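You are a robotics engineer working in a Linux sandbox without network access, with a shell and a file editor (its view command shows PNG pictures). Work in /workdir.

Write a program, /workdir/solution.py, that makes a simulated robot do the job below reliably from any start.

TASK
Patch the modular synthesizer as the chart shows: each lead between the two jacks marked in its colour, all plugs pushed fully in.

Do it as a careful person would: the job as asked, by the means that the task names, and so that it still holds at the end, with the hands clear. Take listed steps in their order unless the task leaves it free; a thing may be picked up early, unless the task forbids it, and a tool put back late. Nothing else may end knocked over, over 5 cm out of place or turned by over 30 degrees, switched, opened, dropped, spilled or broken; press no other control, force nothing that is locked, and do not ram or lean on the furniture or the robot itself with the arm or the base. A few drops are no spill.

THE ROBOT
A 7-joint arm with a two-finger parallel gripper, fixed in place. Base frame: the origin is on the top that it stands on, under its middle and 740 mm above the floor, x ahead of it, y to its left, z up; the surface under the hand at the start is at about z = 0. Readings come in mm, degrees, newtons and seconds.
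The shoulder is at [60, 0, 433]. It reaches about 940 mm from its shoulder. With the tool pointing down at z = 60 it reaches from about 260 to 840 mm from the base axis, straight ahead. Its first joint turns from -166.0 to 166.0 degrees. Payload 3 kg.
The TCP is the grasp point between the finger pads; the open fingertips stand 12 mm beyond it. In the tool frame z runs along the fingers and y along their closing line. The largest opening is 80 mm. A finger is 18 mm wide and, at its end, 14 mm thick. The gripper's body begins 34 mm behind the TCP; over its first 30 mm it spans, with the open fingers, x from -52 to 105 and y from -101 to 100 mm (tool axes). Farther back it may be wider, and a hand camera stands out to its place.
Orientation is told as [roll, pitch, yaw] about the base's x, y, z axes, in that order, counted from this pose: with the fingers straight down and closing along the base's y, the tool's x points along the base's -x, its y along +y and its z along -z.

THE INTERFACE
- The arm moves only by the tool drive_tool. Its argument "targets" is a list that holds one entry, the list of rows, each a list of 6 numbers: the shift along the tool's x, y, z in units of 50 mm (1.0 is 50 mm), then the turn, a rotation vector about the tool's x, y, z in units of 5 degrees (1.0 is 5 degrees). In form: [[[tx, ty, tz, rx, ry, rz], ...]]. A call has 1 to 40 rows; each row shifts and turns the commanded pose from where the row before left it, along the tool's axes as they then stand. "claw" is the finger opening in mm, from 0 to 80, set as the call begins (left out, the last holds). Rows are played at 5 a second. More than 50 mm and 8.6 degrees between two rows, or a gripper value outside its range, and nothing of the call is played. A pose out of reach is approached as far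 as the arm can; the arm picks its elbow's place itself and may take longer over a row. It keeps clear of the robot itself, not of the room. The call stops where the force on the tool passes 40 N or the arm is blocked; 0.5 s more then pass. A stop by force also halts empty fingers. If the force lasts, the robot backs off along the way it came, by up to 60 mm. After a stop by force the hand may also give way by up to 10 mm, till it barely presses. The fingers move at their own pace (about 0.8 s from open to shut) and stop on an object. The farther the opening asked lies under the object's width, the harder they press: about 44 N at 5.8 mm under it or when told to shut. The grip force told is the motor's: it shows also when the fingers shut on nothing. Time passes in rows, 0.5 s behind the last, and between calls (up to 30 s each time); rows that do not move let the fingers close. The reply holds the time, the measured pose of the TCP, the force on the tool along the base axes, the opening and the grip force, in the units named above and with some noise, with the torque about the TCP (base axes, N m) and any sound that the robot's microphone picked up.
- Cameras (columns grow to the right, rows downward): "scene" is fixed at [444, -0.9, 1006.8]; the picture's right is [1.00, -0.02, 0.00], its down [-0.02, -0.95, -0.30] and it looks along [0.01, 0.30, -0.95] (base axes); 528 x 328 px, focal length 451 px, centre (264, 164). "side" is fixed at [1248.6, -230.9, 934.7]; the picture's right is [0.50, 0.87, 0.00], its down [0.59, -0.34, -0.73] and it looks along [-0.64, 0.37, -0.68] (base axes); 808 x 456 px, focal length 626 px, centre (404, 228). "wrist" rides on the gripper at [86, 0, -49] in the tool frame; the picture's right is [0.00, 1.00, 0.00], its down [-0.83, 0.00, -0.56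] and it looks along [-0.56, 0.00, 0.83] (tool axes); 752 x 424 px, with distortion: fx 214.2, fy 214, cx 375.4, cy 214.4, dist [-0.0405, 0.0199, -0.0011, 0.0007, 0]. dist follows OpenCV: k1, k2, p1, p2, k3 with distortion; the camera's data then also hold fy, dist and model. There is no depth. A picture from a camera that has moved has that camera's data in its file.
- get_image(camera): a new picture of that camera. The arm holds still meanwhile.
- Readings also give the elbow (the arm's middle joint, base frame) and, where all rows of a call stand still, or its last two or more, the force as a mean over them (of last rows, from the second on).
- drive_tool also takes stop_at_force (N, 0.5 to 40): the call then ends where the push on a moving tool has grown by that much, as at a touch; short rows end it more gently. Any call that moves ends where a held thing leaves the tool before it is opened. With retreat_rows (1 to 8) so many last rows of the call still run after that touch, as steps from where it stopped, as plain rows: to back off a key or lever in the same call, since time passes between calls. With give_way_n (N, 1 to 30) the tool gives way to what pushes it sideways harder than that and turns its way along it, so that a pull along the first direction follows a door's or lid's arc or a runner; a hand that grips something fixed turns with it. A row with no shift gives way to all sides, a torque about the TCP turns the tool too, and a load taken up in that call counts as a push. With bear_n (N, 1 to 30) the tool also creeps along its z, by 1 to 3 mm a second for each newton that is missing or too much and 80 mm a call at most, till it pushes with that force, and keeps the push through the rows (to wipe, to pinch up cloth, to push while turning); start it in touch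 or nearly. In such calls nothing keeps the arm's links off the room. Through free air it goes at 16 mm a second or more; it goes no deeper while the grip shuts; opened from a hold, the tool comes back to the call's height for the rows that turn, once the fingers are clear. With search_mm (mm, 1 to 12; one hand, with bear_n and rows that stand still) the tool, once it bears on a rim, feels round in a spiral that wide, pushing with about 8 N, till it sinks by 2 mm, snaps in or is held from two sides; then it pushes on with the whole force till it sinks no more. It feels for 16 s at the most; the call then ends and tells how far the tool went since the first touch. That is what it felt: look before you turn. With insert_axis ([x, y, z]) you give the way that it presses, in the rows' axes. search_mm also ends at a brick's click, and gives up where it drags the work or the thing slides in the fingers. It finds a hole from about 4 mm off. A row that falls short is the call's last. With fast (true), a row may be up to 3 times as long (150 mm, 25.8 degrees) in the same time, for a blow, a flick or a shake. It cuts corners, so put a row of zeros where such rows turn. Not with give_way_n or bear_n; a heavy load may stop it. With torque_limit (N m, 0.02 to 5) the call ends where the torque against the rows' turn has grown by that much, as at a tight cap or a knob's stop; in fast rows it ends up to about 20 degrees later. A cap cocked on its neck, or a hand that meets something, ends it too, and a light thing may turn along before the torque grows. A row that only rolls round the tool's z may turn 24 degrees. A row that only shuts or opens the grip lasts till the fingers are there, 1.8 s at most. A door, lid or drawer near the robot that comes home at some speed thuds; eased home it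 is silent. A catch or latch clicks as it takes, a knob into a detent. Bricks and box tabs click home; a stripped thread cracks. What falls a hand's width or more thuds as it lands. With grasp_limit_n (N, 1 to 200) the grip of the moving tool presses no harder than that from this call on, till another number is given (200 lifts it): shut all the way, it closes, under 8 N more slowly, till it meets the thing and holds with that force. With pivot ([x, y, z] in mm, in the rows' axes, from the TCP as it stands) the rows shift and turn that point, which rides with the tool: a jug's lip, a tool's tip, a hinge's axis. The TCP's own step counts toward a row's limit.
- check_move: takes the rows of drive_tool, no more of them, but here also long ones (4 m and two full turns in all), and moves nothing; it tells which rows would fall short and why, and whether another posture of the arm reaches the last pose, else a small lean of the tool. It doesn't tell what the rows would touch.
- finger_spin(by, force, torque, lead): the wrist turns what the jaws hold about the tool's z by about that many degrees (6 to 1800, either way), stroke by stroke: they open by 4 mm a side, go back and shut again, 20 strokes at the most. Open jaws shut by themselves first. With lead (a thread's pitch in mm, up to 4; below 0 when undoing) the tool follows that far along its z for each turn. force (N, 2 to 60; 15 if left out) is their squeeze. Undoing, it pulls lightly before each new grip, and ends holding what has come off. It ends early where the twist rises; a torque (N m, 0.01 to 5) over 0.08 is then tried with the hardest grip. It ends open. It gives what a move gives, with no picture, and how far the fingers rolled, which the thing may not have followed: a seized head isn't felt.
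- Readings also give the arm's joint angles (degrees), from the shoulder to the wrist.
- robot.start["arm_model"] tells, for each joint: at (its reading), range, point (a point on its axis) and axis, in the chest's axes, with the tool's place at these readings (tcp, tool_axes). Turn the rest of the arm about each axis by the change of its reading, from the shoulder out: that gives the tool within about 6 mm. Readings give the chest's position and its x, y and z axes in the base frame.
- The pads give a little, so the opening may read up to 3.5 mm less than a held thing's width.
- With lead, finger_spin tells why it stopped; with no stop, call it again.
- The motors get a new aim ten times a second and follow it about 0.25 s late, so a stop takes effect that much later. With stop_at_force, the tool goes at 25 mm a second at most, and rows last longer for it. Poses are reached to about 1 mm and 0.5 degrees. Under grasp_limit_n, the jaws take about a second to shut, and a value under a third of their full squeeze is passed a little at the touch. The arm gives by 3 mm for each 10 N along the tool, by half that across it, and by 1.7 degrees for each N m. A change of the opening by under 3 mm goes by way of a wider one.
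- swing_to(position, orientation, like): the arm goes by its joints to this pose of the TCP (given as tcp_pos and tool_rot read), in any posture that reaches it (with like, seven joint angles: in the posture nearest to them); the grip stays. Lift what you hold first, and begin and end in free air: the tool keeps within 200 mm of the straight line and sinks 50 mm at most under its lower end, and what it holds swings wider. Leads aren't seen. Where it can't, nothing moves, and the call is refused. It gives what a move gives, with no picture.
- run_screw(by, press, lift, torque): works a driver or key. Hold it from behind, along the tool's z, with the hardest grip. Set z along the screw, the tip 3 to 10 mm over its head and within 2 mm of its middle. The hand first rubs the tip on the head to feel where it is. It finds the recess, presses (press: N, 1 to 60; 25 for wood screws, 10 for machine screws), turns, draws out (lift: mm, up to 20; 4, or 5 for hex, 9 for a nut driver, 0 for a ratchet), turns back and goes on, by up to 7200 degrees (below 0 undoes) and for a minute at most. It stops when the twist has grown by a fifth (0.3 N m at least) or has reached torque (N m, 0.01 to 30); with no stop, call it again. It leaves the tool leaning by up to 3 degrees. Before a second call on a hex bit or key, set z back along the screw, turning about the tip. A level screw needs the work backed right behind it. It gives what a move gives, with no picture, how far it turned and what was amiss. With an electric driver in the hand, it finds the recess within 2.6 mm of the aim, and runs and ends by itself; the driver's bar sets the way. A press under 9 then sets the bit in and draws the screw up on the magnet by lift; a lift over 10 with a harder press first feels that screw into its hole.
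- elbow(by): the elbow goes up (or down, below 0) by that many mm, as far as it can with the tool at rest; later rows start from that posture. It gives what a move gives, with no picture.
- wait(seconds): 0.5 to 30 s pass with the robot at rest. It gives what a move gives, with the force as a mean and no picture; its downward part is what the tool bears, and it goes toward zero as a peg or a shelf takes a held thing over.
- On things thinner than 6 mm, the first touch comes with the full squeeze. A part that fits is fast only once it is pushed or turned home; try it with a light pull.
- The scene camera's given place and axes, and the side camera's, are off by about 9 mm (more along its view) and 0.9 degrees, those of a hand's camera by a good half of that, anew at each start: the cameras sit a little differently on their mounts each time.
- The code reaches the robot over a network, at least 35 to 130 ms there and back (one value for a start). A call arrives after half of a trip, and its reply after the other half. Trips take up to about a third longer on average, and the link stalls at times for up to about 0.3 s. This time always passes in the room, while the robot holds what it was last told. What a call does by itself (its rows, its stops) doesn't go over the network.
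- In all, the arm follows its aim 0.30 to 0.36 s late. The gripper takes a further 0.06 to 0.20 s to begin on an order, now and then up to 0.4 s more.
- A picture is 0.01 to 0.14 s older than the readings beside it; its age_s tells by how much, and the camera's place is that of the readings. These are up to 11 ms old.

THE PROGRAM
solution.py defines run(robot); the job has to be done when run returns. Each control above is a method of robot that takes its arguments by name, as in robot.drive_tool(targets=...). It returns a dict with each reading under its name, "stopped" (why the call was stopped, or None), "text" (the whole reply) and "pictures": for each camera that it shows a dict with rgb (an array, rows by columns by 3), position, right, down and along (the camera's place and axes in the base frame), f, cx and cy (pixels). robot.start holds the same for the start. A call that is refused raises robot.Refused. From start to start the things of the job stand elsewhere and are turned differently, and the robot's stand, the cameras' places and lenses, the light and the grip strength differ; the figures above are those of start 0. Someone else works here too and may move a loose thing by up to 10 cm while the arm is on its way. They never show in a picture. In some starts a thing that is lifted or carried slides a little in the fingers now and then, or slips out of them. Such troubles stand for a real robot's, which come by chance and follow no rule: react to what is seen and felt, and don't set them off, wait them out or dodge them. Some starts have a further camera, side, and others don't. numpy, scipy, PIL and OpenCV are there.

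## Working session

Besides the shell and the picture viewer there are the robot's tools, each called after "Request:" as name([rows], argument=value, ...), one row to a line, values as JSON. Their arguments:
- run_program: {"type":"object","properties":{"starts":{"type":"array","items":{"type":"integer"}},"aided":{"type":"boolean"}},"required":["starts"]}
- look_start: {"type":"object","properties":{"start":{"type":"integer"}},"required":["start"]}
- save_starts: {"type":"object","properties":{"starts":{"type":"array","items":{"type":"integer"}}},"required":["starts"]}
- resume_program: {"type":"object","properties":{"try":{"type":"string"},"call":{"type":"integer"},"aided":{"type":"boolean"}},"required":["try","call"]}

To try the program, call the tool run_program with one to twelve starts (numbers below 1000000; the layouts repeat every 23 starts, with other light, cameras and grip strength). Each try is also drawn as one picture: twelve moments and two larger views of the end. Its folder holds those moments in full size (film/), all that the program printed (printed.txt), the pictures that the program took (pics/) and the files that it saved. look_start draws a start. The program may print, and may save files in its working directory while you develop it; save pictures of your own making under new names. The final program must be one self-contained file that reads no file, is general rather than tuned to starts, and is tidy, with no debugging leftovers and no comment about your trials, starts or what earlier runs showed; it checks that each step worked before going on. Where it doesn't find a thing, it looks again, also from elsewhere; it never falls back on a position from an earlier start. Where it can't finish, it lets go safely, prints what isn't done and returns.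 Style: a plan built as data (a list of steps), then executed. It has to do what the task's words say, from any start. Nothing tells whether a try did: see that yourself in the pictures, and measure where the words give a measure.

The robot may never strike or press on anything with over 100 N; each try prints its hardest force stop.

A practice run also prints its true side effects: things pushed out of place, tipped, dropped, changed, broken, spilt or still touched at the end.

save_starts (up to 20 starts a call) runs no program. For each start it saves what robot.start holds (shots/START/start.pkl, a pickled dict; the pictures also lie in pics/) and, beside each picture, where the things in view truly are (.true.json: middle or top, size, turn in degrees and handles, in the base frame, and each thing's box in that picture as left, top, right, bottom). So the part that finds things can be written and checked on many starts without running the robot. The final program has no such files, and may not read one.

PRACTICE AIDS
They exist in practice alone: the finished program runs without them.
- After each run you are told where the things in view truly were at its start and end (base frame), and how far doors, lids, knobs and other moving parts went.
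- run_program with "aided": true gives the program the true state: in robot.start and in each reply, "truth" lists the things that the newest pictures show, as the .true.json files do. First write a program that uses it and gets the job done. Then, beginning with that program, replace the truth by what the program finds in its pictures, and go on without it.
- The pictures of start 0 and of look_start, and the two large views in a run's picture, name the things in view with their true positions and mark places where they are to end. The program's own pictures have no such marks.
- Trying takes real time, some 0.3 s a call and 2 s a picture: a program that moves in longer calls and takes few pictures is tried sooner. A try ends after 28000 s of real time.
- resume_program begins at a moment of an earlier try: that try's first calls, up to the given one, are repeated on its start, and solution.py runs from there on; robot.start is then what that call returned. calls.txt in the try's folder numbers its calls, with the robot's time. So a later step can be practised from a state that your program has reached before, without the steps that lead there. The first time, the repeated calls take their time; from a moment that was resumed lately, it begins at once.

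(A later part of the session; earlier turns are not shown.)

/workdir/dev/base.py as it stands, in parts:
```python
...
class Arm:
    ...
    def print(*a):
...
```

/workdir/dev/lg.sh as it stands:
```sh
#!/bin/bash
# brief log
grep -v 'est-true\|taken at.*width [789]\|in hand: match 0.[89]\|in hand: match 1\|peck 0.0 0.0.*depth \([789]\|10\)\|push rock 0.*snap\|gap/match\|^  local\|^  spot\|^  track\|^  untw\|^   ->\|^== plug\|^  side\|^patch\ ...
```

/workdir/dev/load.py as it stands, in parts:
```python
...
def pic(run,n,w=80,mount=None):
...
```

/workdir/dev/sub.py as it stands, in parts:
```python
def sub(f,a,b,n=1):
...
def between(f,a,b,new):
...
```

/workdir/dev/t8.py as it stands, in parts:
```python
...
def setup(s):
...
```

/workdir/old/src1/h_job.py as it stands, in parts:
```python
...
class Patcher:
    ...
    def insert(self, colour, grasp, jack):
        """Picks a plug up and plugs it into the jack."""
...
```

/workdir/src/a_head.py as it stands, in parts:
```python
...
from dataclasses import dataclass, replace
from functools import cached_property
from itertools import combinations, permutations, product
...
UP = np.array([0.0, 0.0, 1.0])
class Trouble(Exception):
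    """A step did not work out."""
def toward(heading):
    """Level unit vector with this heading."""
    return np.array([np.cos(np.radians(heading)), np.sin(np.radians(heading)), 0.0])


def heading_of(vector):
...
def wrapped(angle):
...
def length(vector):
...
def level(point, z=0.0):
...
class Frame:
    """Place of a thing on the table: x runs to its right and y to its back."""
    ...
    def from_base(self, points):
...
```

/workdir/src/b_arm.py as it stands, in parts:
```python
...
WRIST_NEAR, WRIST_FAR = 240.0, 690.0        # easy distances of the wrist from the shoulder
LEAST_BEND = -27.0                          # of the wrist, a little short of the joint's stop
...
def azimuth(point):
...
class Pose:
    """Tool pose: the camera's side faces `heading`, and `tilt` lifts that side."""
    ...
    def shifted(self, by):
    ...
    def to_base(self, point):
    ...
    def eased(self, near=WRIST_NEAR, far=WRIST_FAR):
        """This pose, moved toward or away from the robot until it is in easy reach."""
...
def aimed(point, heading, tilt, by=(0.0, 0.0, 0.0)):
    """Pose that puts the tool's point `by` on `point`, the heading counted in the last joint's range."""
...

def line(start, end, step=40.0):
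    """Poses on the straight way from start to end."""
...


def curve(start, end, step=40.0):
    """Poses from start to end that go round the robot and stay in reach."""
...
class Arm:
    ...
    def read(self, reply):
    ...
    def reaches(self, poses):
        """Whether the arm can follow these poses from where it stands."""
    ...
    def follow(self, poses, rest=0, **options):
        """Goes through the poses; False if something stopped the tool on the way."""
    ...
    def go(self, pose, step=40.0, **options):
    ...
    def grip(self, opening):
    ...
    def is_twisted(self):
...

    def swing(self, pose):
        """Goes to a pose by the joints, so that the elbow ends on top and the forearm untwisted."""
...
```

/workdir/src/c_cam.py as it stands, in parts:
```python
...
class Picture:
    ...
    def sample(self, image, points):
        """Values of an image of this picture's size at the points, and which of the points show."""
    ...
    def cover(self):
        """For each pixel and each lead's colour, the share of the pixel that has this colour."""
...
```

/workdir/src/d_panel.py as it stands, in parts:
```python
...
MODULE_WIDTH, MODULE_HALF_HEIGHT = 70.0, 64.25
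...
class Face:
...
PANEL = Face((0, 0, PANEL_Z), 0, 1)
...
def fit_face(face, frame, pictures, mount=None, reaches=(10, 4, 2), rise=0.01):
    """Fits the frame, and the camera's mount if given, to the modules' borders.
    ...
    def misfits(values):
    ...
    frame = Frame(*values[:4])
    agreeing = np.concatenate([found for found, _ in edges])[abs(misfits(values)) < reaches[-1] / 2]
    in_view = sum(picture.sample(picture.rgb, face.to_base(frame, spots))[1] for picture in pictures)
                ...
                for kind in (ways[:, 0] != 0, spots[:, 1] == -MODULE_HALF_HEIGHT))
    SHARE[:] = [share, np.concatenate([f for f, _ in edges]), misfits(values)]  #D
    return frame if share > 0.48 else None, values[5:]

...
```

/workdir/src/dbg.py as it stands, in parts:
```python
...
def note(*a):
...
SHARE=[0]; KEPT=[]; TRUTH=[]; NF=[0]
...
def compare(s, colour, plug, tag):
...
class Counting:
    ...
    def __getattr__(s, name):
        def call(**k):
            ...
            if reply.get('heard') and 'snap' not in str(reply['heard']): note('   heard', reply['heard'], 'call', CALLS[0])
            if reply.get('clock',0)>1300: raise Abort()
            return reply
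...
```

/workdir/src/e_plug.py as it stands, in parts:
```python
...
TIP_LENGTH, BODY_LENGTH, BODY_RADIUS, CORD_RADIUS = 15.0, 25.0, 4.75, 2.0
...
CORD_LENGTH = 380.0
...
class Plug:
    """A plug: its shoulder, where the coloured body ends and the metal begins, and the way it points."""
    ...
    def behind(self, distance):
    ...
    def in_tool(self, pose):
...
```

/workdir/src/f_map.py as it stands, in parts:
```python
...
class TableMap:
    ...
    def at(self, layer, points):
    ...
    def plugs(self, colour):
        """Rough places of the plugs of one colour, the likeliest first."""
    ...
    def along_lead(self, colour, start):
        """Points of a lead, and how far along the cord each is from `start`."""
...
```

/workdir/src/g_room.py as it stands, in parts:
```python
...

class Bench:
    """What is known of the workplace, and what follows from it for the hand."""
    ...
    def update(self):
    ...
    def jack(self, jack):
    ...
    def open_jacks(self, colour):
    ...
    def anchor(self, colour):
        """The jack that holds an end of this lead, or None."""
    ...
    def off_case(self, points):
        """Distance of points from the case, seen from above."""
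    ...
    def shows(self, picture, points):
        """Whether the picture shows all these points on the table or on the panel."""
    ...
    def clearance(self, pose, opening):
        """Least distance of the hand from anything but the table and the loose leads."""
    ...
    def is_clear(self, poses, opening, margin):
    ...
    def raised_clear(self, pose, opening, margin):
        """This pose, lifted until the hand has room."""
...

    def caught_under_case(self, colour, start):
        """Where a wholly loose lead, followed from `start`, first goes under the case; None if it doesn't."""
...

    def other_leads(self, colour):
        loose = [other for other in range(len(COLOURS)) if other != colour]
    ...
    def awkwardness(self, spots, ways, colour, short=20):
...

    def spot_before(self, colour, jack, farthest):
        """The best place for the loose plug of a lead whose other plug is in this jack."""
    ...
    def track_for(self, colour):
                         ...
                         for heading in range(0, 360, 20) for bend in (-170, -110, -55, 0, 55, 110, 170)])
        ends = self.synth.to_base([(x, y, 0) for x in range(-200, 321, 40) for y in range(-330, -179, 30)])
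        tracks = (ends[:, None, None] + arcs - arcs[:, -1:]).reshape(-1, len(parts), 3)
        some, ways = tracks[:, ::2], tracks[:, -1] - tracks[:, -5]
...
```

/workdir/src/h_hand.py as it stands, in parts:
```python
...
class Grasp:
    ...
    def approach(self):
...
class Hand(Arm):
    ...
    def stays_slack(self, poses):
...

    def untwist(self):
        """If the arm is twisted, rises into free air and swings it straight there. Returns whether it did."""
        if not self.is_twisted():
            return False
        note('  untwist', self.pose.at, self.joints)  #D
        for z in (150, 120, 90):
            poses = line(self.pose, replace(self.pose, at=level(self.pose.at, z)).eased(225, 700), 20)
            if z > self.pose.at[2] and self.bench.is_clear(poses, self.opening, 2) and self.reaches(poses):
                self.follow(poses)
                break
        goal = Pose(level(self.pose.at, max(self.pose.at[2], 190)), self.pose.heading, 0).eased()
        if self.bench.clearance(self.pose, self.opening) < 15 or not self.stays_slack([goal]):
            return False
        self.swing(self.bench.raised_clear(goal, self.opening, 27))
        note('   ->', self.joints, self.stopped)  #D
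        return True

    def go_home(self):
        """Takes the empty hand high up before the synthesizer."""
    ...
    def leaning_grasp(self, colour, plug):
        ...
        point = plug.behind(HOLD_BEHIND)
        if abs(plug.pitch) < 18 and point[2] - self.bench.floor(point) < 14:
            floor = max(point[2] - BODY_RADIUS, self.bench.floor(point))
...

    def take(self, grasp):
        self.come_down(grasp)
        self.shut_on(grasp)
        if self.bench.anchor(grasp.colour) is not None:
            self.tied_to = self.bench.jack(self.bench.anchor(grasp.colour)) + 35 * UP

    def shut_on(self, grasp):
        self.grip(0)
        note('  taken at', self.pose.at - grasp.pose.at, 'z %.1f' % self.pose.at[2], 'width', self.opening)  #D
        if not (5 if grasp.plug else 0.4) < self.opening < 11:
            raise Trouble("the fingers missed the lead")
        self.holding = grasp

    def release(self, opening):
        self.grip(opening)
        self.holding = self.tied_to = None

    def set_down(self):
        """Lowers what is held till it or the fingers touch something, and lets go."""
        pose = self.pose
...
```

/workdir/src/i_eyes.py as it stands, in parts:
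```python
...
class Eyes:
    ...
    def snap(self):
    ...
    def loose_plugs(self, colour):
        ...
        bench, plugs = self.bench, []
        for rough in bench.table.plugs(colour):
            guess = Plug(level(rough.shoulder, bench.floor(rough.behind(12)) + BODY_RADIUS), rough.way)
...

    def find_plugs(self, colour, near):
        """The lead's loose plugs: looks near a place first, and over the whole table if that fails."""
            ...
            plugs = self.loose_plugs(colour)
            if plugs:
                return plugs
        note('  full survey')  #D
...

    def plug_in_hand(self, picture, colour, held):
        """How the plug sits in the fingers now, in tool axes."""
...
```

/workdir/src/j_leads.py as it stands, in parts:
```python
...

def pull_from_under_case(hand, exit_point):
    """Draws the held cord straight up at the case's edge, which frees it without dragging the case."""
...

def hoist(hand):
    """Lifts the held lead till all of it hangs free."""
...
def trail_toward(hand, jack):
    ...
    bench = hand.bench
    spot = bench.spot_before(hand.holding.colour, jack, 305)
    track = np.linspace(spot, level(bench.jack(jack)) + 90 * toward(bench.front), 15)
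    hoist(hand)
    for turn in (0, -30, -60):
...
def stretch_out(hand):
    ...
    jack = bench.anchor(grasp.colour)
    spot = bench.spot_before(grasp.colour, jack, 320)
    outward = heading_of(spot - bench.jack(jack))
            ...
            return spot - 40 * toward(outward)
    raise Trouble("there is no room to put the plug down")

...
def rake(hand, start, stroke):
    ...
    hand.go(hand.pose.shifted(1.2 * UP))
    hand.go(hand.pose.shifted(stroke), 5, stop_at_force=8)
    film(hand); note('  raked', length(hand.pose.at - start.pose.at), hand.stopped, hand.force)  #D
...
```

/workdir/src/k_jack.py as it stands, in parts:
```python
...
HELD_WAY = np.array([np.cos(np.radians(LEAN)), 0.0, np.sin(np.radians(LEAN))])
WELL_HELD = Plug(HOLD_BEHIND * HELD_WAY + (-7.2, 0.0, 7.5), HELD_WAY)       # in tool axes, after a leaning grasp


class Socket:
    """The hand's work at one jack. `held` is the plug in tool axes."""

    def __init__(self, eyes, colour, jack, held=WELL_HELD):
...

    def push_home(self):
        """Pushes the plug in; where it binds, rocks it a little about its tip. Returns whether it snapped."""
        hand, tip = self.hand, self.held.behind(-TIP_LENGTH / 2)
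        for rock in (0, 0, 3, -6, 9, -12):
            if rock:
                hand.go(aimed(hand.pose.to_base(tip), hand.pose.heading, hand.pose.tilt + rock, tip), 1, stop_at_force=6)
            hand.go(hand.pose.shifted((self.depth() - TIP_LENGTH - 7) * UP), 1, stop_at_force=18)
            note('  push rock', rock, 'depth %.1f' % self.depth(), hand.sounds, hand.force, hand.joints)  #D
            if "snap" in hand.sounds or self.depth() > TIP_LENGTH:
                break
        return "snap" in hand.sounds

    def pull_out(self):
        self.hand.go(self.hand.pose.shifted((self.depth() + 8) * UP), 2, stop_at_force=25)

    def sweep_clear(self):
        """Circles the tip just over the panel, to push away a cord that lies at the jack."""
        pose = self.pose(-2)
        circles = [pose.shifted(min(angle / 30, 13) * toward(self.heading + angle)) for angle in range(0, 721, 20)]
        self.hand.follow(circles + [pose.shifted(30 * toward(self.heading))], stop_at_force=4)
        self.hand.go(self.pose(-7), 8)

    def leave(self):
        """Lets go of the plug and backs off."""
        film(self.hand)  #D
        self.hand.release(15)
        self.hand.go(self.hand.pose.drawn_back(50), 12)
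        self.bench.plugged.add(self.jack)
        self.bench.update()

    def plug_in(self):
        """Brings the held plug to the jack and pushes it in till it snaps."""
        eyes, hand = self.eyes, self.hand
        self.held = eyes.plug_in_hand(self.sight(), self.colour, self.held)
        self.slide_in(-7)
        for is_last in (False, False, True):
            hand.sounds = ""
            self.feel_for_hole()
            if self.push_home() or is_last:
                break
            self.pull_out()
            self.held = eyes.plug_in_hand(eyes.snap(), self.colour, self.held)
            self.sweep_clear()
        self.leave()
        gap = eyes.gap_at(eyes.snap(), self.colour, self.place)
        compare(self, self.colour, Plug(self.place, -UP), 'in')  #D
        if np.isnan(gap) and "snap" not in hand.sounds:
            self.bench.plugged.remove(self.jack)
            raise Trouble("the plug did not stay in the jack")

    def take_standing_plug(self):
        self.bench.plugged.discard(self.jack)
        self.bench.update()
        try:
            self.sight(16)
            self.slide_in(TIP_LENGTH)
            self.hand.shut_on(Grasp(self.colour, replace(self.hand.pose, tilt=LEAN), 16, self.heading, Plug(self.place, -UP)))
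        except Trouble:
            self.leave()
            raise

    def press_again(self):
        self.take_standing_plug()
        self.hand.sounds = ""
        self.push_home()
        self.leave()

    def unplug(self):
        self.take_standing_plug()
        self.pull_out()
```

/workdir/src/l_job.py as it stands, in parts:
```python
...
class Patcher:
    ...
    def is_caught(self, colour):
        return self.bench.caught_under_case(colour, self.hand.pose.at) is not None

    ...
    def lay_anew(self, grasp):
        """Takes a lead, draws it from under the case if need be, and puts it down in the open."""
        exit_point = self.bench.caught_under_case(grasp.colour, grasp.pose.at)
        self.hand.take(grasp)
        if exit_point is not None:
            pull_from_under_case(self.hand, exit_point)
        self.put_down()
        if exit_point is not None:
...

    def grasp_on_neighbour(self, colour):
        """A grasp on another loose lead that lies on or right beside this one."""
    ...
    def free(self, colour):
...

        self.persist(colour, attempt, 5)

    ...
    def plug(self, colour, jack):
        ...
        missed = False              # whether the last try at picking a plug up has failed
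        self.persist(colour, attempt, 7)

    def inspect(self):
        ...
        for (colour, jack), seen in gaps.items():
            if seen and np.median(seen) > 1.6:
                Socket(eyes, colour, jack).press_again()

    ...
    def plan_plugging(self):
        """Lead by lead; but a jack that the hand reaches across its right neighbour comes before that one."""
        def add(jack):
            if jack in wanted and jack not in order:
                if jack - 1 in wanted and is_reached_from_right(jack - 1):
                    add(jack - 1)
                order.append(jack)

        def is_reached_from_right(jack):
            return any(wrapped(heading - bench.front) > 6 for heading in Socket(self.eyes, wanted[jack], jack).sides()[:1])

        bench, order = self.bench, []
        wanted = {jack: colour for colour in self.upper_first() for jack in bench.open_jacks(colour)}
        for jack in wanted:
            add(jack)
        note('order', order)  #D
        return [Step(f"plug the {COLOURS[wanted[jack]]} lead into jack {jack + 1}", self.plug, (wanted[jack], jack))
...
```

View /workdir/v/a.png

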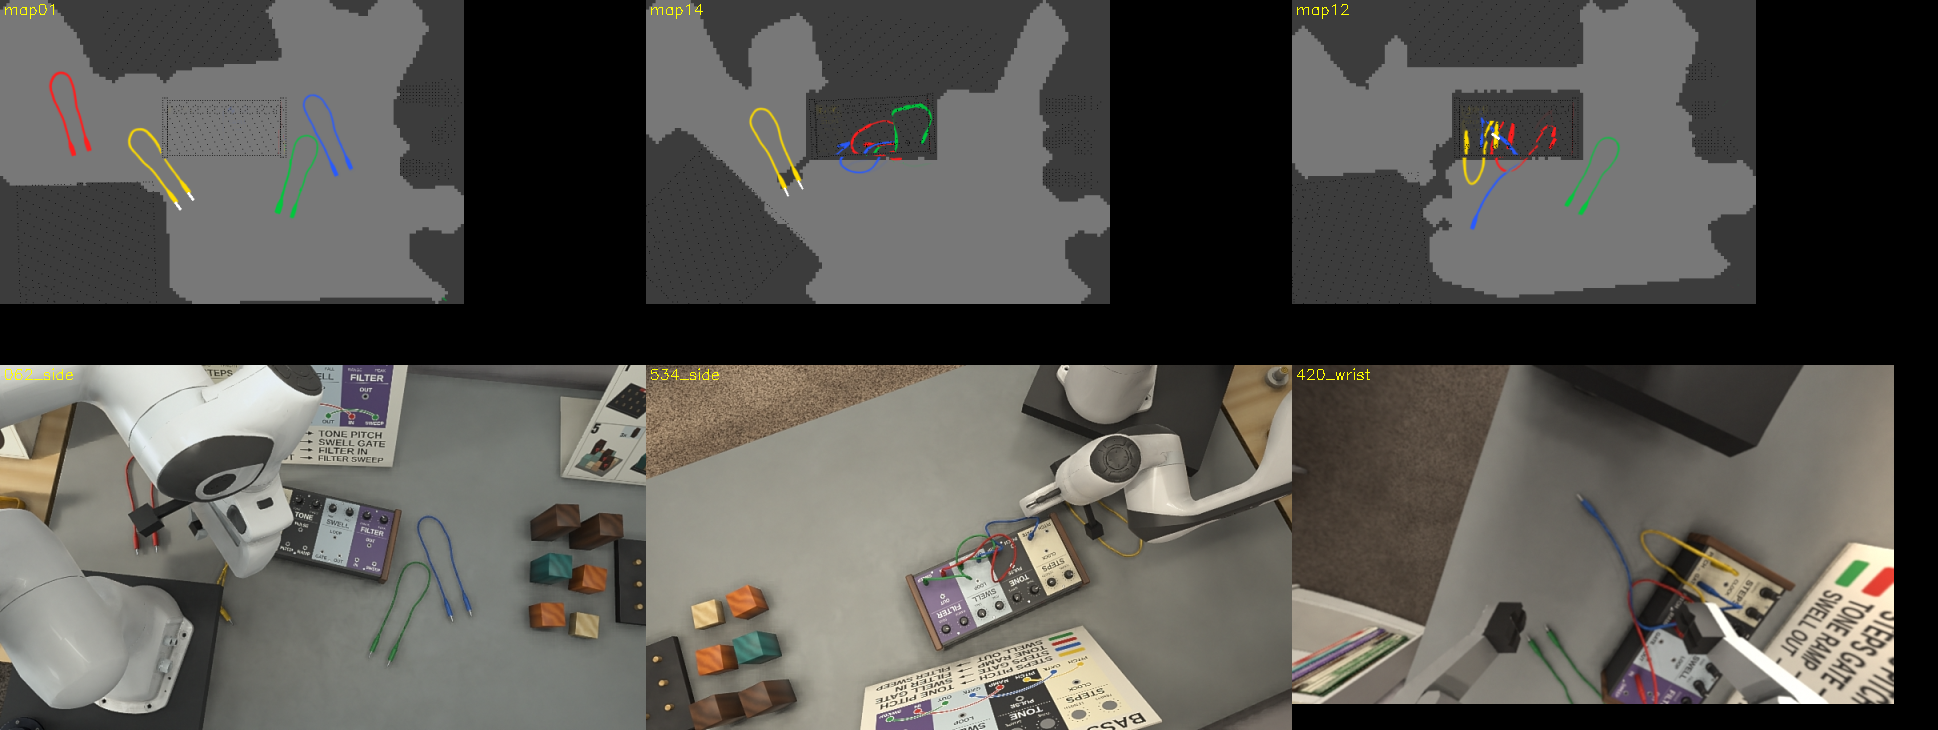

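```bash
cd /workdir && cat > /tmp/e4.py <<'EOF'
exec(open('/workdir/dev/sub.py').read())
# --- agreement weighted by nearness
between('d_panel.py','    agreeing = np.concatenate([found for found, _ in edges])','    SHARE[:]','''    points = face.to_base(frame, spots)
    weights = np.array([picture.sample(picture.rgb, points)[1] / length(points - picture.eye) ** 2 for picture in pictures])
    agrees = np.zeros(weights.size)
    agrees[np.concatenate([index * len(spots) + found for index, (found, _) in enumerate(edges)])] = (
        abs(misfits(values)) < reaches[-1] / 2)
    agrees = agrees.reshape(weights.shape)
    share = min(np.average(agrees[:, kind], None, weights[:, kind] + 1e-12) * (agrees[:, kind].sum() >= 6)
                for kind in (ways[:, 0] != 0, spots[:, 1] == -MODULE_HALF_HEIGHT))
''')
sub('d_panel.py','share > 0.48','share > 0.45')
# --- staged swing
between('b_arm.py','    def swing(',None,'''    def swing(self, goal):
        """Goes to a pose by the joints, in short stages, so that the elbow ends on top and the forearm untwisted."""
        angle, start, joints = azimuth(goal.at), self.pose, np.array(self.joints)
        change = np.array([angle, 5, 0, 140, 0, goal.bend, angle + 180 - goal.heading]) - joints
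        for part in np.linspace(0, 1, int(abs(change).max() / 45) + 2)[1:]:
            pose = between(start, goal, part).eased(min(start.stretch, WRIST_NEAR))
            turn = Rotation.from_matrix(pose.axes * [-1, 1, -1]).as_euler("xyz", degrees=True)
            self.order(self.robot.swing_to, position=pose.at.tolist(), orientation=turn.tolist(),
                       like=(joints + part * change).tolist())
            note('   ->', self.joints, self.stopped, self.clock)  #D


''')
between('b_arm.py','def line(','def curve','''def between(start, end, part):
    return Pose(start.at + part * (end.at - start.at), start.heading + part * (end.heading - start.heading),
                start.tilt + part * (end.tilt - start.tilt))


def line(start, end, step=40.0):
    """Poses on the straight way from start to end."""
    turn = np.hypot(end.heading - start.heading, end.tilt - start.tilt)
    count = int(max(length(end.at - start.at) / step, turn / 7)) + 1
    return [between(start, end, part) for part in np.arange(1, count + 1) / count]


''')
between('h_hand.py','    def untwist(','    def go_home','''    def untwist(self):
        """If the arm is twisted, swings it straight in free air. Returns whether it did."""
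        pose = self.pose
        goal = Pose(level(pose.at, max(pose.at[2], 130)), pose.heading, 0).eased()
        if not self.is_twisted() or pose.at[2] < 50:
            return False
        goal = self.bench.raised_clear(goal, self.opening, 27)
        note('  untwist', pose.at, self.joints, self.clock)  #D
        if not (self.bench.is_clear(line(pose, goal, 20), self.opening, 8) and self.stays_slack([goal])):
            return False
        try:
            self.swing(goal)
        except Trouble:
            note('  SWING refused')  #D
            return False
        return True

''')
between('h_hand.py','    def take(','    def release','''    def take(self, grasp):
        """Takes hold, and comes back up the same way."""
        self.come_down(grasp)
        self.shut_on(grasp)
        if self.bench.anchor(grasp.colour) is not None:
            self.tied_to = self.bench.jack(self.bench.anchor(grasp.colour)) + 35 * UP
        self.taken_at = self.pose
        self.follow(grasp.approach[::-1])

    def shut_on(self, grasp):
        self.grip(0)
        if self.stopped:
            self.grip(0)
        note('  taken at', self.pose.at - grasp.pose.at, 'z %.1f' % self.pose.at[2], 'width', self.opening)  #D
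        if not (5 if grasp.plug else 0.4) < self.opening < 11:
            raise Trouble("the fingers missed the lead")
        self.holding = grasp

''')
sub('h_hand.py','''        """Takes hold, and comes back up the same way."""''','''        """Takes hold, and comes back up the same way. Returns the pose in which the fingers shut."""''')
sub('h_hand.py','''        self.taken_at = self.pose
        self.follow(grasp.approach[::-1])
''','''        shut_at, (high, _, low) = self.pose, grasp.approach
        self.follow(line(shut_at, low, 10) + line(low, high, 12))
        return shut_at
''')
sub('l_job.py','''        hand.take(grasp)
        held = grasp.plug.in_tool(hand.pose)
        hand.go(hand.pose.shifted(50 * UP), 15)
''','''        held = grasp.plug.in_tool(hand.take(grasp))
''')
sub('h_hand.py','if abs(plug.pitch) < 18 and point[2] - self.bench.floor(point) < 14:','if abs(plug.pitch) < 9 and point[2] - self.bench.floor(point) < 10:')
# --- caught under the case: all places
between('g_room.py','    def caught_under_case','    def other_leads','''    def outward(self, point):
        """Direction away from the case at a point beside it."""
        beside = self.synth.from_base(level(point))
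        beyond = (beside - np.clip(beside, (-153, -70, 0), (153, 70, 0))) @ self.synth.axes
        return beyond / length(beyond)

    def caught_under_case(self, colour, start):
        """The points at which a wholly loose lead goes under the case, in their order from `start` on."""
        points, distances = self.table.along_lead(colour, start)
        gaps = self.off_case(points)
        touching = (gaps > 0) & (gaps < 7) & (distances > 0) & (self.anchor(colour) is None)
        return list(points[touching][np.minimum(distances, 1000 + length(points - start))[touching].argsort()])

''')
sub('l_job.py','return self.bench.caught_under_case(colour, self.hand.pose.at) is not None','return bool(self.bench.caught_under_case(colour, self.hand.pose.at))')
between('l_job.py','        exit_point = self.bench','    def grasp_on_neighbour','''        caught = self.bench.caught_under_case(grasp.colour, grasp.pose.at)
        self.hand.take(grasp)
        if caught:
            pull_from_under_case(self.hand, caught)
        self.put_down()
        if caught:
            self.eyes.check_synth()

''')
between('j_leads.py','def pull_from_under_case','def hoist','''def pull_from_under_case(hand, caught):
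    """Draws the held cord up at the case's edge, so as not to drag the case, and off a corner that it cuts."""
    bench = hand.bench
    outward = bench.outward(caught[0])
    foot, along = caught[0] + 14 * outward, np.cross(UP, outward)
    round_corner = max((bench.outward(point) @ along for point in caught), key=abs)
    along *= np.sign(round_corner)
    past_corner = 60 + max((point - foot) @ along for point in caught) if abs(round_corner) > 0.6 else 0
    lowest = np.clip(length(level(hand.holding.pose.at) - foot), min(hand.pose.at[2], 300), 300)
    points = [level(foot, z) + min(20 + z - lowest, past_corner) * along for z in np.arange(lowest, 480, 5.0)]
    for heading, tilt in ((hand.pose.heading, hand.pose.tilt), (azimuth(foot) + 180, 35), (azimuth(foot) + 180, 55)):
        pull = [aimed(point, heading, tilt) for point in points]
        if all(220 < pose.stretch < 705 and abs(pose.heading - pull[0].heading) < 1 for pose in pull):
            break
    pull = [bench.raised_clear(pose.eased(225, 705), 10, 4) for pose in line(hand.pose, pull[0], 8) + pull]
    note('  pull at', bench.synth.from_base(foot).round(), 'from z %.0f, %.0f %.0f past %.0f' % (lowest, heading, tilt, past_corner))  #D
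    if not hand.follow(pull, stop_at_force=25):
        raise Trouble(f"the cord did not come out from under the case ({hand.stopped})")


''')
# --- arcs from a jack
between('g_room.py','    def spot_before','        ends = self.synth','''    def track_from(self, colour, jack, longest):
        """The arc from a jack to the best place for the loose plug of the lead in it."""
        turns, bends, spans = np.array(list(product(range(-90, 91, 6), (0, -45, 45, -90, 90), range(longest, 199, -20)))).T
        tracks = level(self.jack(jack)) + arcs(self.front + turns, bends, spans)
        costs = (self.awkwardness(tracks[:, -1], toward(self.front + turns + 0.8 * bends), colour, 100)
                 + 0.4 * (longest - spans) + 0.1 * abs(turns) + 0.25 * abs(bends))
        k = costs.argmin(); note('  spot', self.synth.from_base(tracks[k, -1])[:2].round(), turns[k], bends[k], spans[k], 'cost %.0f' % costs.min())  #D
        return tracks[costs.argmin()]

    def track_for(self, colour):
        """The arc on the table along which a hanging lead is best laid out."""
        headings, bends = np.array(list(product(range(0, 360, 20), (-170, -110, -55, 0, 55, 110, 170)))).T
        shapes = arcs(headings, bends, CORD_LENGTH + 20)
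''')
sub('g_room.py','(ends[:, None, None] + arcs - arcs[:, -1:]).reshape(-1, len(parts), 3)','np.vstack(ends[:, None, None] + shapes - shapes[:, -1:])')
sub('g_room.py','''class Bench:''','''def arcs(headings, bends, spans):
    """Level arcs from the origin, as 21 points each, that start with these headings and bend by so much."""
    steps = toward(headings[:, None] + np.outer(bends, np.linspace(0, 1, 20))) * np.reshape(spans, (-1, 1, 1)) / 20
    return np.insert(steps.cumsum(1), 0, 0, axis=1)


class Bench:''')
sub('a_head.py','''    return np.array([np.cos(np.radians(heading)), np.sin(np.radians(heading)), 0.0])''','''    angle = np.radians(heading)
    return np.moveaxis(np.array([np.cos(angle), np.sin(angle), 0 * angle]), 0, -1)''')
sub('j_leads.py','''    spot = bench.spot_before(hand.holding.colour, jack, 305)
    track = np.linspace(spot, level(bench.jack(jack)) + 90 * toward(bench.front), 15)
''','''    track = bench.track_from(hand.holding.colour, jack, 305)[:5:-1]
    track += np.outer(np.linspace(0, 1, len(track)) ** 2, level(bench.jack(jack)) + 90 * toward(bench.front) - track[-1])
''')
between('j_leads.py','    spot = bench.spot_before(grasp.colour','    raise Trouble("there is no room to put','''    track = bench.track_from(grasp.colour, jack, 320)
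    outward = heading_of(track[-1] - track[-2])
    bench.tried.append((grasp.colour, track[-1]))
    hand.untwist()
    for turn, tilt in product((0, -30, 30, -60, 60), (grasp.pose.tilt, 0, 25)):
        last = aimed(level(track[-1 if grasp.plug else -5], 35), outward + grasp.flip + turn, tilt)
        first = bench.raised_clear(replace(last, at=level(track[11], 90)), 10, 15).eased()
        if (last.bend > LEAST_BEND and bench.clearance(last.shifted(-20 * UP), 22) > 5
                and hand.can_reach(10, first, *curve(first, last), height=90)):
            hand.travel(first, height=90)
            if not hand.follow(curve(first, last, 5), stop_at_force=2.5):
                note('  taut', length(hand.pose.at - last.at), hand.force)  #D
                hand.go(hand.pose.shifted(-30 * toward(outward)), 10)
            hand.set_down()
            return track[-4]
''')
# --- ghosts of standing plugs
between('i_eyes.py','        for rough in bench.table.plugs(colour):','    def find_plugs','''        anchor = bench.anchor(colour)
        for rough in sorted(bench.table.plugs(colour), key=lambda plug: bench.floor(plug.behind(12))):
            floor = bench.floor(rough.behind(12))
            guess = Plug(level(rough.shoulder, floor + BODY_RADIUS), rough.way)
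            pictures = [picture for picture in self.pictures if bench.shows(picture, guess.behind([2, 22]))]
            pictures.sort(key=lambda picture: length(picture.eye - guess.shoulder))
            plug = pictures and self.measure_plug(pictures[:2], colour, guess)
            if plug and not (floor and anchor is not None and length(plug.behind(12) - bench.jack(anchor)) < 60):
                plugs.append(plug)
        return plugs[:len(bench.open_jacks(colour))]

''')
sub('i_eyes.py','''            if plugs:
                return plugs''','''            if plugs and not bench.floor(plugs[0].behind(12)):
                return plugs''')
# --- order
between('l_job.py','        """Lead by lead; but a jack','        note(\'order\'','''        """Lead by lead; but a jack that the hand reaches across its right neighbour comes before that one."""
        def is_reached_from_right(jack):
            return any(wrapped(heading - bench.front) > 10 for heading in Socket(self.eyes, wanted[jack], jack).sides()[:1])

        def first_for(jack):
            return first_for(jack - 1) if jack - 1 in early and jack - 1 not in order else jack

        bench, order = self.bench, []
        wanted = {jack: colour for colour in self.upper_first() for jack in bench.open_jacks(colour)}
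        early = set(filter(is_reached_from_right, wanted))
        while left := [jack for jack in wanted if jack not in order]:
            second_ends = [jack for done in order[::-1] for jack in left if wanted[jack] == wanted[done]]
            order.append(first_for(([jack for jack in second_ends if first_for(jack) == jack] + second_ends + left)[0]))
''')
# --- the jack
between('k_jack.py','    def push_home','    def leave','''    def push_home(self):
        """Pushes the plug in. Returns whether it has snapped."""
        hand = self.hand
        for _ in range(2):
            hand.go(hand.pose.shifted((self.depth() - TIP_LENGTH - 5.5) * UP), 1, stop_at_force=17)
            note('  push depth %.1f' % self.depth(), hand.sounds, hand.force, hand.joints)  #D
            if self.depth() > TIP_LENGTH - 1.2:
                break
        return "snap" in hand.sounds

    def pull_out(self):
        """Draws the plug out till its tip is just over the panel, and looks how it is held."""
        self.hand.go(self.hand.pose.shifted((self.depth() + 8) * UP), 2, stop_at_force=25)
        self.held = self.eyes.plug_in_hand(self.eyes.snap(), self.colour, self.held)

    def grip_at(self, depth):
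        """Shuts the fingers on the plug as it stands in the jack, about so deep."""
        self.held = WELL_HELD
        self.hand.go(self.pose(depth), 2, rest=1, stop_at_force=8)
        self.hand.shut_on(Grasp(self.colour, replace(self.hand.pose, tilt=LEAN), 16, self.heading, Plug(self.place, -UP)))

    def comb(self, *spots):
        """Draws the tip over the panel through these spots by the jack, to push a cord out of the way."""
        hand = self.hand
        poses = [self.pose(-0.6).shifted(ahead * toward(self.heading) + aside * toward(self.heading + 90))
                 for ahead, aside in spots]
        way = [hand.pose, poses[0].shifted(9 * UP), *poses]
        hand.follow([pose for start, end in zip(way, way[1:]) for pose in line(start, end, 3)], stop_at_force=3.5)
        note('  comb', spots, length(hand.pose.at - poses[-1].at))  #D
        hand.go(hand.pose.shifted(16 * UP), 5)
        hand.go(self.pose(-16), 5, stop_at_force=4)

    def drape_back(self):
        """Lifts the cord off the panel and lets it down behind the jacks."""
        hand, bench = self.hand, self.bench
        for ahead, rise, tilt in ((0, 60, hand.pose.tilt), (0, 230, -15), (-70, 180, -15), (-60, 90, -15)):
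            pose = aimed(self.place + ahead * toward(bench.front) + rise * UP, self.heading, tilt).eased()
            if bench.clearance(pose, 10) > 8 and hand.can_reach(10, pose):
                hand.travel(pose)
        note('  draped')  #D
        hand.travel(self.pose(-45))
        self.slide_in(-7)

''')
between('k_jack.py','    def plug_in',None,'''    def plug_in(self):
        """Brings the held plug to the jack and pushes it in till it snaps. A cord under it keeps it from that."""
        hand = self.hand
        remedies = [partial(self.comb, (26, 0), (0, -9), (-20, 0)), self.drape_back,
                    partial(self.comb, (-16, 0), (0, 9), (45, 0)), self.drape_back, None]
        self.held = self.eyes.plug_in_hand(self.sight(), self.colour, self.held)
        self.slide_in(-7)
        for clear_jack in remedies:
            hand.sounds = ""
            self.feel_for_hole()
            if self.push_home() or not clear_jack:
                break
            hand.release(14)
            self.grip_at(TIP_LENGTH - 2 * CORD_RADIUS)
            self.pull_out()
            clear_jack()
        self.leave()
        gap = self.eyes.gap_at(self.eyes.snap(), self.colour, self.place)
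        compare(self, self.colour, Plug(self.place, -UP), 'in')  #D
        if np.isnan(gap) and "snap" not in hand.sounds:
            self.bench.plugged.remove(self.jack)
            raise Trouble("the plug did not stay in the jack")
        if gap > SEATED_GAP:
            self.press_again(gap)

    def take_standing_plug(self, gap=0.0):
        self.bench.plugged.discard(self.jack)
        self.bench.update()
        self.held = WELL_HELD
        try:
            self.sight(16)
            self.slide_in(TIP_LENGTH - gap)
            self.grip_at(TIP_LENGTH - gap)
        except Trouble:
            self.leave()
            raise

    def press_again(self, gap):
        note('  PRESS AGAIN', self.jack, gap)  #D
        self.take_standing_plug(gap)
        self.push_home()
        self.leave()

    def unplug(self):
        self.take_standing_plug()
        self.pull_out()


''')
sub('k_jack.py','''

class Socket:''','''SEATED_GAP = 1.7        # the most by which a plug that is fully in seems to stand off the panel


class Socket:''')
sub('k_jack.py','after a leaning graspSEATED','after a leaning grasp\nSEATED') if 'graspSEATED' in open('/workdir/src/k_jack.py').read() else None
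sub('a_head.py','from functools import cached_property','from functools import cached_property, partial')
sub('l_job.py','''np.median(seen) > 1.6:
                Socket(eyes, colour, jack).press_again()''','''np.median(seen) > SEATED_GAP:
                Socket(eyes, colour, jack).press_again(np.median(seen))''')
sub('h_hand.py','''        self.shut_on(grasp)
        if self.bench.anchor(grasp.colour) is not None:
            self.tied_to = self.bench.jack(self.bench.anchor(grasp.colour)) + 35 * UP
''','''        self.shut_on(grasp)
''')
sub('h_hand.py','''        self.holding = grasp

''','''        self.holding = grasp
        if self.bench.anchor(grasp.colour) is not None:
            self.tied_to = self.bench.jack(self.bench.anchor(grasp.colour)) + 35 * UP

''')
sub('l_job.py','self.persist(colour, attempt, 5)','self.persist(colour, attempt, 9)')
sub('l_job.py','self.persist(colour, attempt, 7)','self.persist(colour, attempt, 9)')
sub('j_leads.py','''    hand.go(hand.pose.shifted(stroke), 5, stop_at_force=8)''','''    hand.go(hand.pose.shifted(stroke), 4, stop_at_force=16)''')
sub('dbg.py',"            if reply.get('clock',0)>1300","            if 'force' in str(reply.get('stopped')) and 'as was asked' not in str(reply.get('stopped')): note('   FORCE STOP', CALLS[0], str(reply['stopped'])[:90], {a:b for a,b in k.items() if a!='targets'})\n            if reply.get('clock',0)>1700")
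sub('dbg.py','LIMIT=5','LIMIT=6')
EOF
python3 /tmp/e4.py; dev/build.sh; sed -i 's/push rock 0\.\*snap/push.*snap/' dev/lg.sh; sed -n 1,12p src/k_jack.py; python3 dev/t14.py | tail -9 | cut -c1-150; cat > dev/t16.py <<'EOF'
__name__='x'; exec(open('/workdir/dev/t8.py').read())
for s in (3,10,16,17,18,20,7):
    pt=setup(s); b=pt.bench; print(s,end=' '); pt.plan_plugging(); b.table.cover[:]=0
    for j in (0,1,3,5): b.track_from(0,j,305)
b.track_for(0)
for run,n in (('020_start20',719),):
    print(fit_face(PANEL,Frame(409.8,63.6,-57.6),[pic(run,n,9)],None,(6,2,2),3)[0],SHARE[0])
EOF
python3 dev/t16.py | paste - - - - - | sed 's/  */ /g; s/spot//g'
```

```text
1841 solution.py
# ---------------------------------------------------------------- at a jack

HELD_WAY = np.array([np.cos(np.radians(LEAN)), 0.0, np.sin(np.radians(LEAN))])
WELL_HELD = Plug(HOLD_BEHIND * HELD_WAY + (-7.2, 0.0, 7.5), HELD_WAY)       # in tool axes, after a leaning grasp
SEATED_GAP = 1.7        # the most by which a plug that is fully in seems to stand off the panel


class Socket:
    """The hand's work at one jack. `held` is the plug in tool axes."""

    def __init__(self, eyes, colour, jack, held=WELL_HELD):
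        self.eyes, self.hand, self.bench = eyes, eyes.hand, eyes.bench
(76, 79) None 0.00 (76, 79) None 0.00 [297.7 311.8  19.5] 0.97 0.3s
(83, 86) [297.3 311.7  19.5] 0.72 (83, 86) None 0.00 [297.2 311.8  19.5] 0.97 0.3s
(118, 121) None 0.00 (118, 121) None 0.00 None 0.00 0.1s
(125, 128) None 0.00 (125, 128) None 0.00 [297.7 311.5  19.5] 1.00 0.3s
(150,) None 0.00 (150,) None 0.00 None 0.00 0.2s
(283,) None 0.16 (283,) None 0.00 [297.3 311.8  19.4] 0.98 0.2s
Frame(x=np.float64(409.14068240112994), y=np.float64(63.24552226682056), yaw=np.float64(-57.56900057522481), z=np.float64(-0.3345063876883295)) 0.89 N
Frame(x=np.float64(409.1937790507261), y=np.float64(63.16853309692567), yaw=np.float64(-57.60188649044137), z=np.float64(-0.21189821850862792)) 0.88 N
Frame(x=np.float64(409.2811137077569), y=np.float64(63.691839512335754), yaw=np.float64(-57.61932192740829), z=np.float64(-0.6039012275765329)) 0.79 N
3 order [5, 7, 0, 2, 1, 4, 3, 6]	  [ -80. -314.] 54 -90 305 cost 32	  [ -73. -317.] 48 -90 305 cost 27	  [ -72. -337.] 12 -45 305 cost 13	  [ -72. -325.] -24 0 305 cost 2
10 order [3, 6, 0, 1, 4, 2, 5, 7]	  [ -59. -344.] 12 0 305 cost 4	  [ -56. -349.] 6 0 305 cost 1	  [ -17. -351.] 0 0 305 cost 0	  [ 53. -351.] 0 0 305 cost 0
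16 order [0, 2, 5, 7, 1, 4, 3, 6]	  [ -25. -299.] 66 -90 305 cost 29	  [ -18. -334.] 36 -45 305 cost 26	  [ -10. -342.] 24 -45 305 cost 14	  [ -11. -344.] -12 0 305 cost 1
17 order [5, 7, 0, 1, 4, 2, 3, 6]	  [ -53. -334.] 36 -45 305 cost 27	  [ -80. -323.] 24 -45 285 cost 22	  [ -77. -325.] -12 0 285 cost 9	  [ -11. -344.] -12 0 305 cost 1
18 order [0, 2, 5, 7, 1, 4, 3, 6]	  [ -52. -308.] 60 -90 305 cost 37	  [ -17. -308.] 60 -90 305 cost 33	  [ 53. -308.] 60 -90 305 cost 28	  [ -63. -306.] -24 0 285 cost 12
20 order [0, 1, 2, 3, 4, 5, 6, 7]	  [ 124. -225.] 54 0 305 cost 27	  [ 138. -239.] 72 -45 305 cost 25	  [ 163. -281.] 60 -45 305 cost 21	  [ 147. -336.] 18 0 305 cost 11
7 order [5, 7, 1, 4, 3, 6, 0, 2]	  [ -53. -334.] 36 -45 305 cost 24	  [ -49. -340.] 30 -45 305 cost 16	  [ -49. -349.] -6 0 305 cost 4	  [ 21. -349.] -6 0 305 cost 1
 track [[293.0, -341.0], [187.0, -195.0], [40.0, -300.0]] cost 0	Frame(x=np.float64(409.2015981562153), y=np.float64(64.0121672230273), yaw=np.float64(-57.563609862243396), z=np.float64(-0.7944975872543013)) 0.5700485626644417			
```

```bash
cd /workdir && ls && cat dev/build.sh && wc -l src/*.py solution.py && ls runs 2>/dev/null | tail -5
```

```text
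__pycache__
data
dev
old
pics
runs
shots
solution.py
src
start0
v
#!/bin/bash
cd /workdir
if [ "$1" = final ]; then cat src/[a-z]_*.py | grep -v '#D$' > solution.py; else cat src/[a-z]_*.py src/dbg.py > solution.py; fi
python3 -m py_compile solution.py && wc -l solution.py
    65 src/a_head.py
   183 src/b_arm.py
   114 src/c_cam.py
   133 src/d_panel.py
    43 src/dbg.py
    86 src/e_plug.py
   139 src/f_map.py
   137 src/g_room.py
   180 src/h_hand.py
   193 src/i_eyes.py
   123 src/j_leads.py
   198 src/k_jack.py
   247 src/l_job.py
  1841 solution.py
  3682 total
020_start17
020_start18
020_start20
020_start3
020_start7
```

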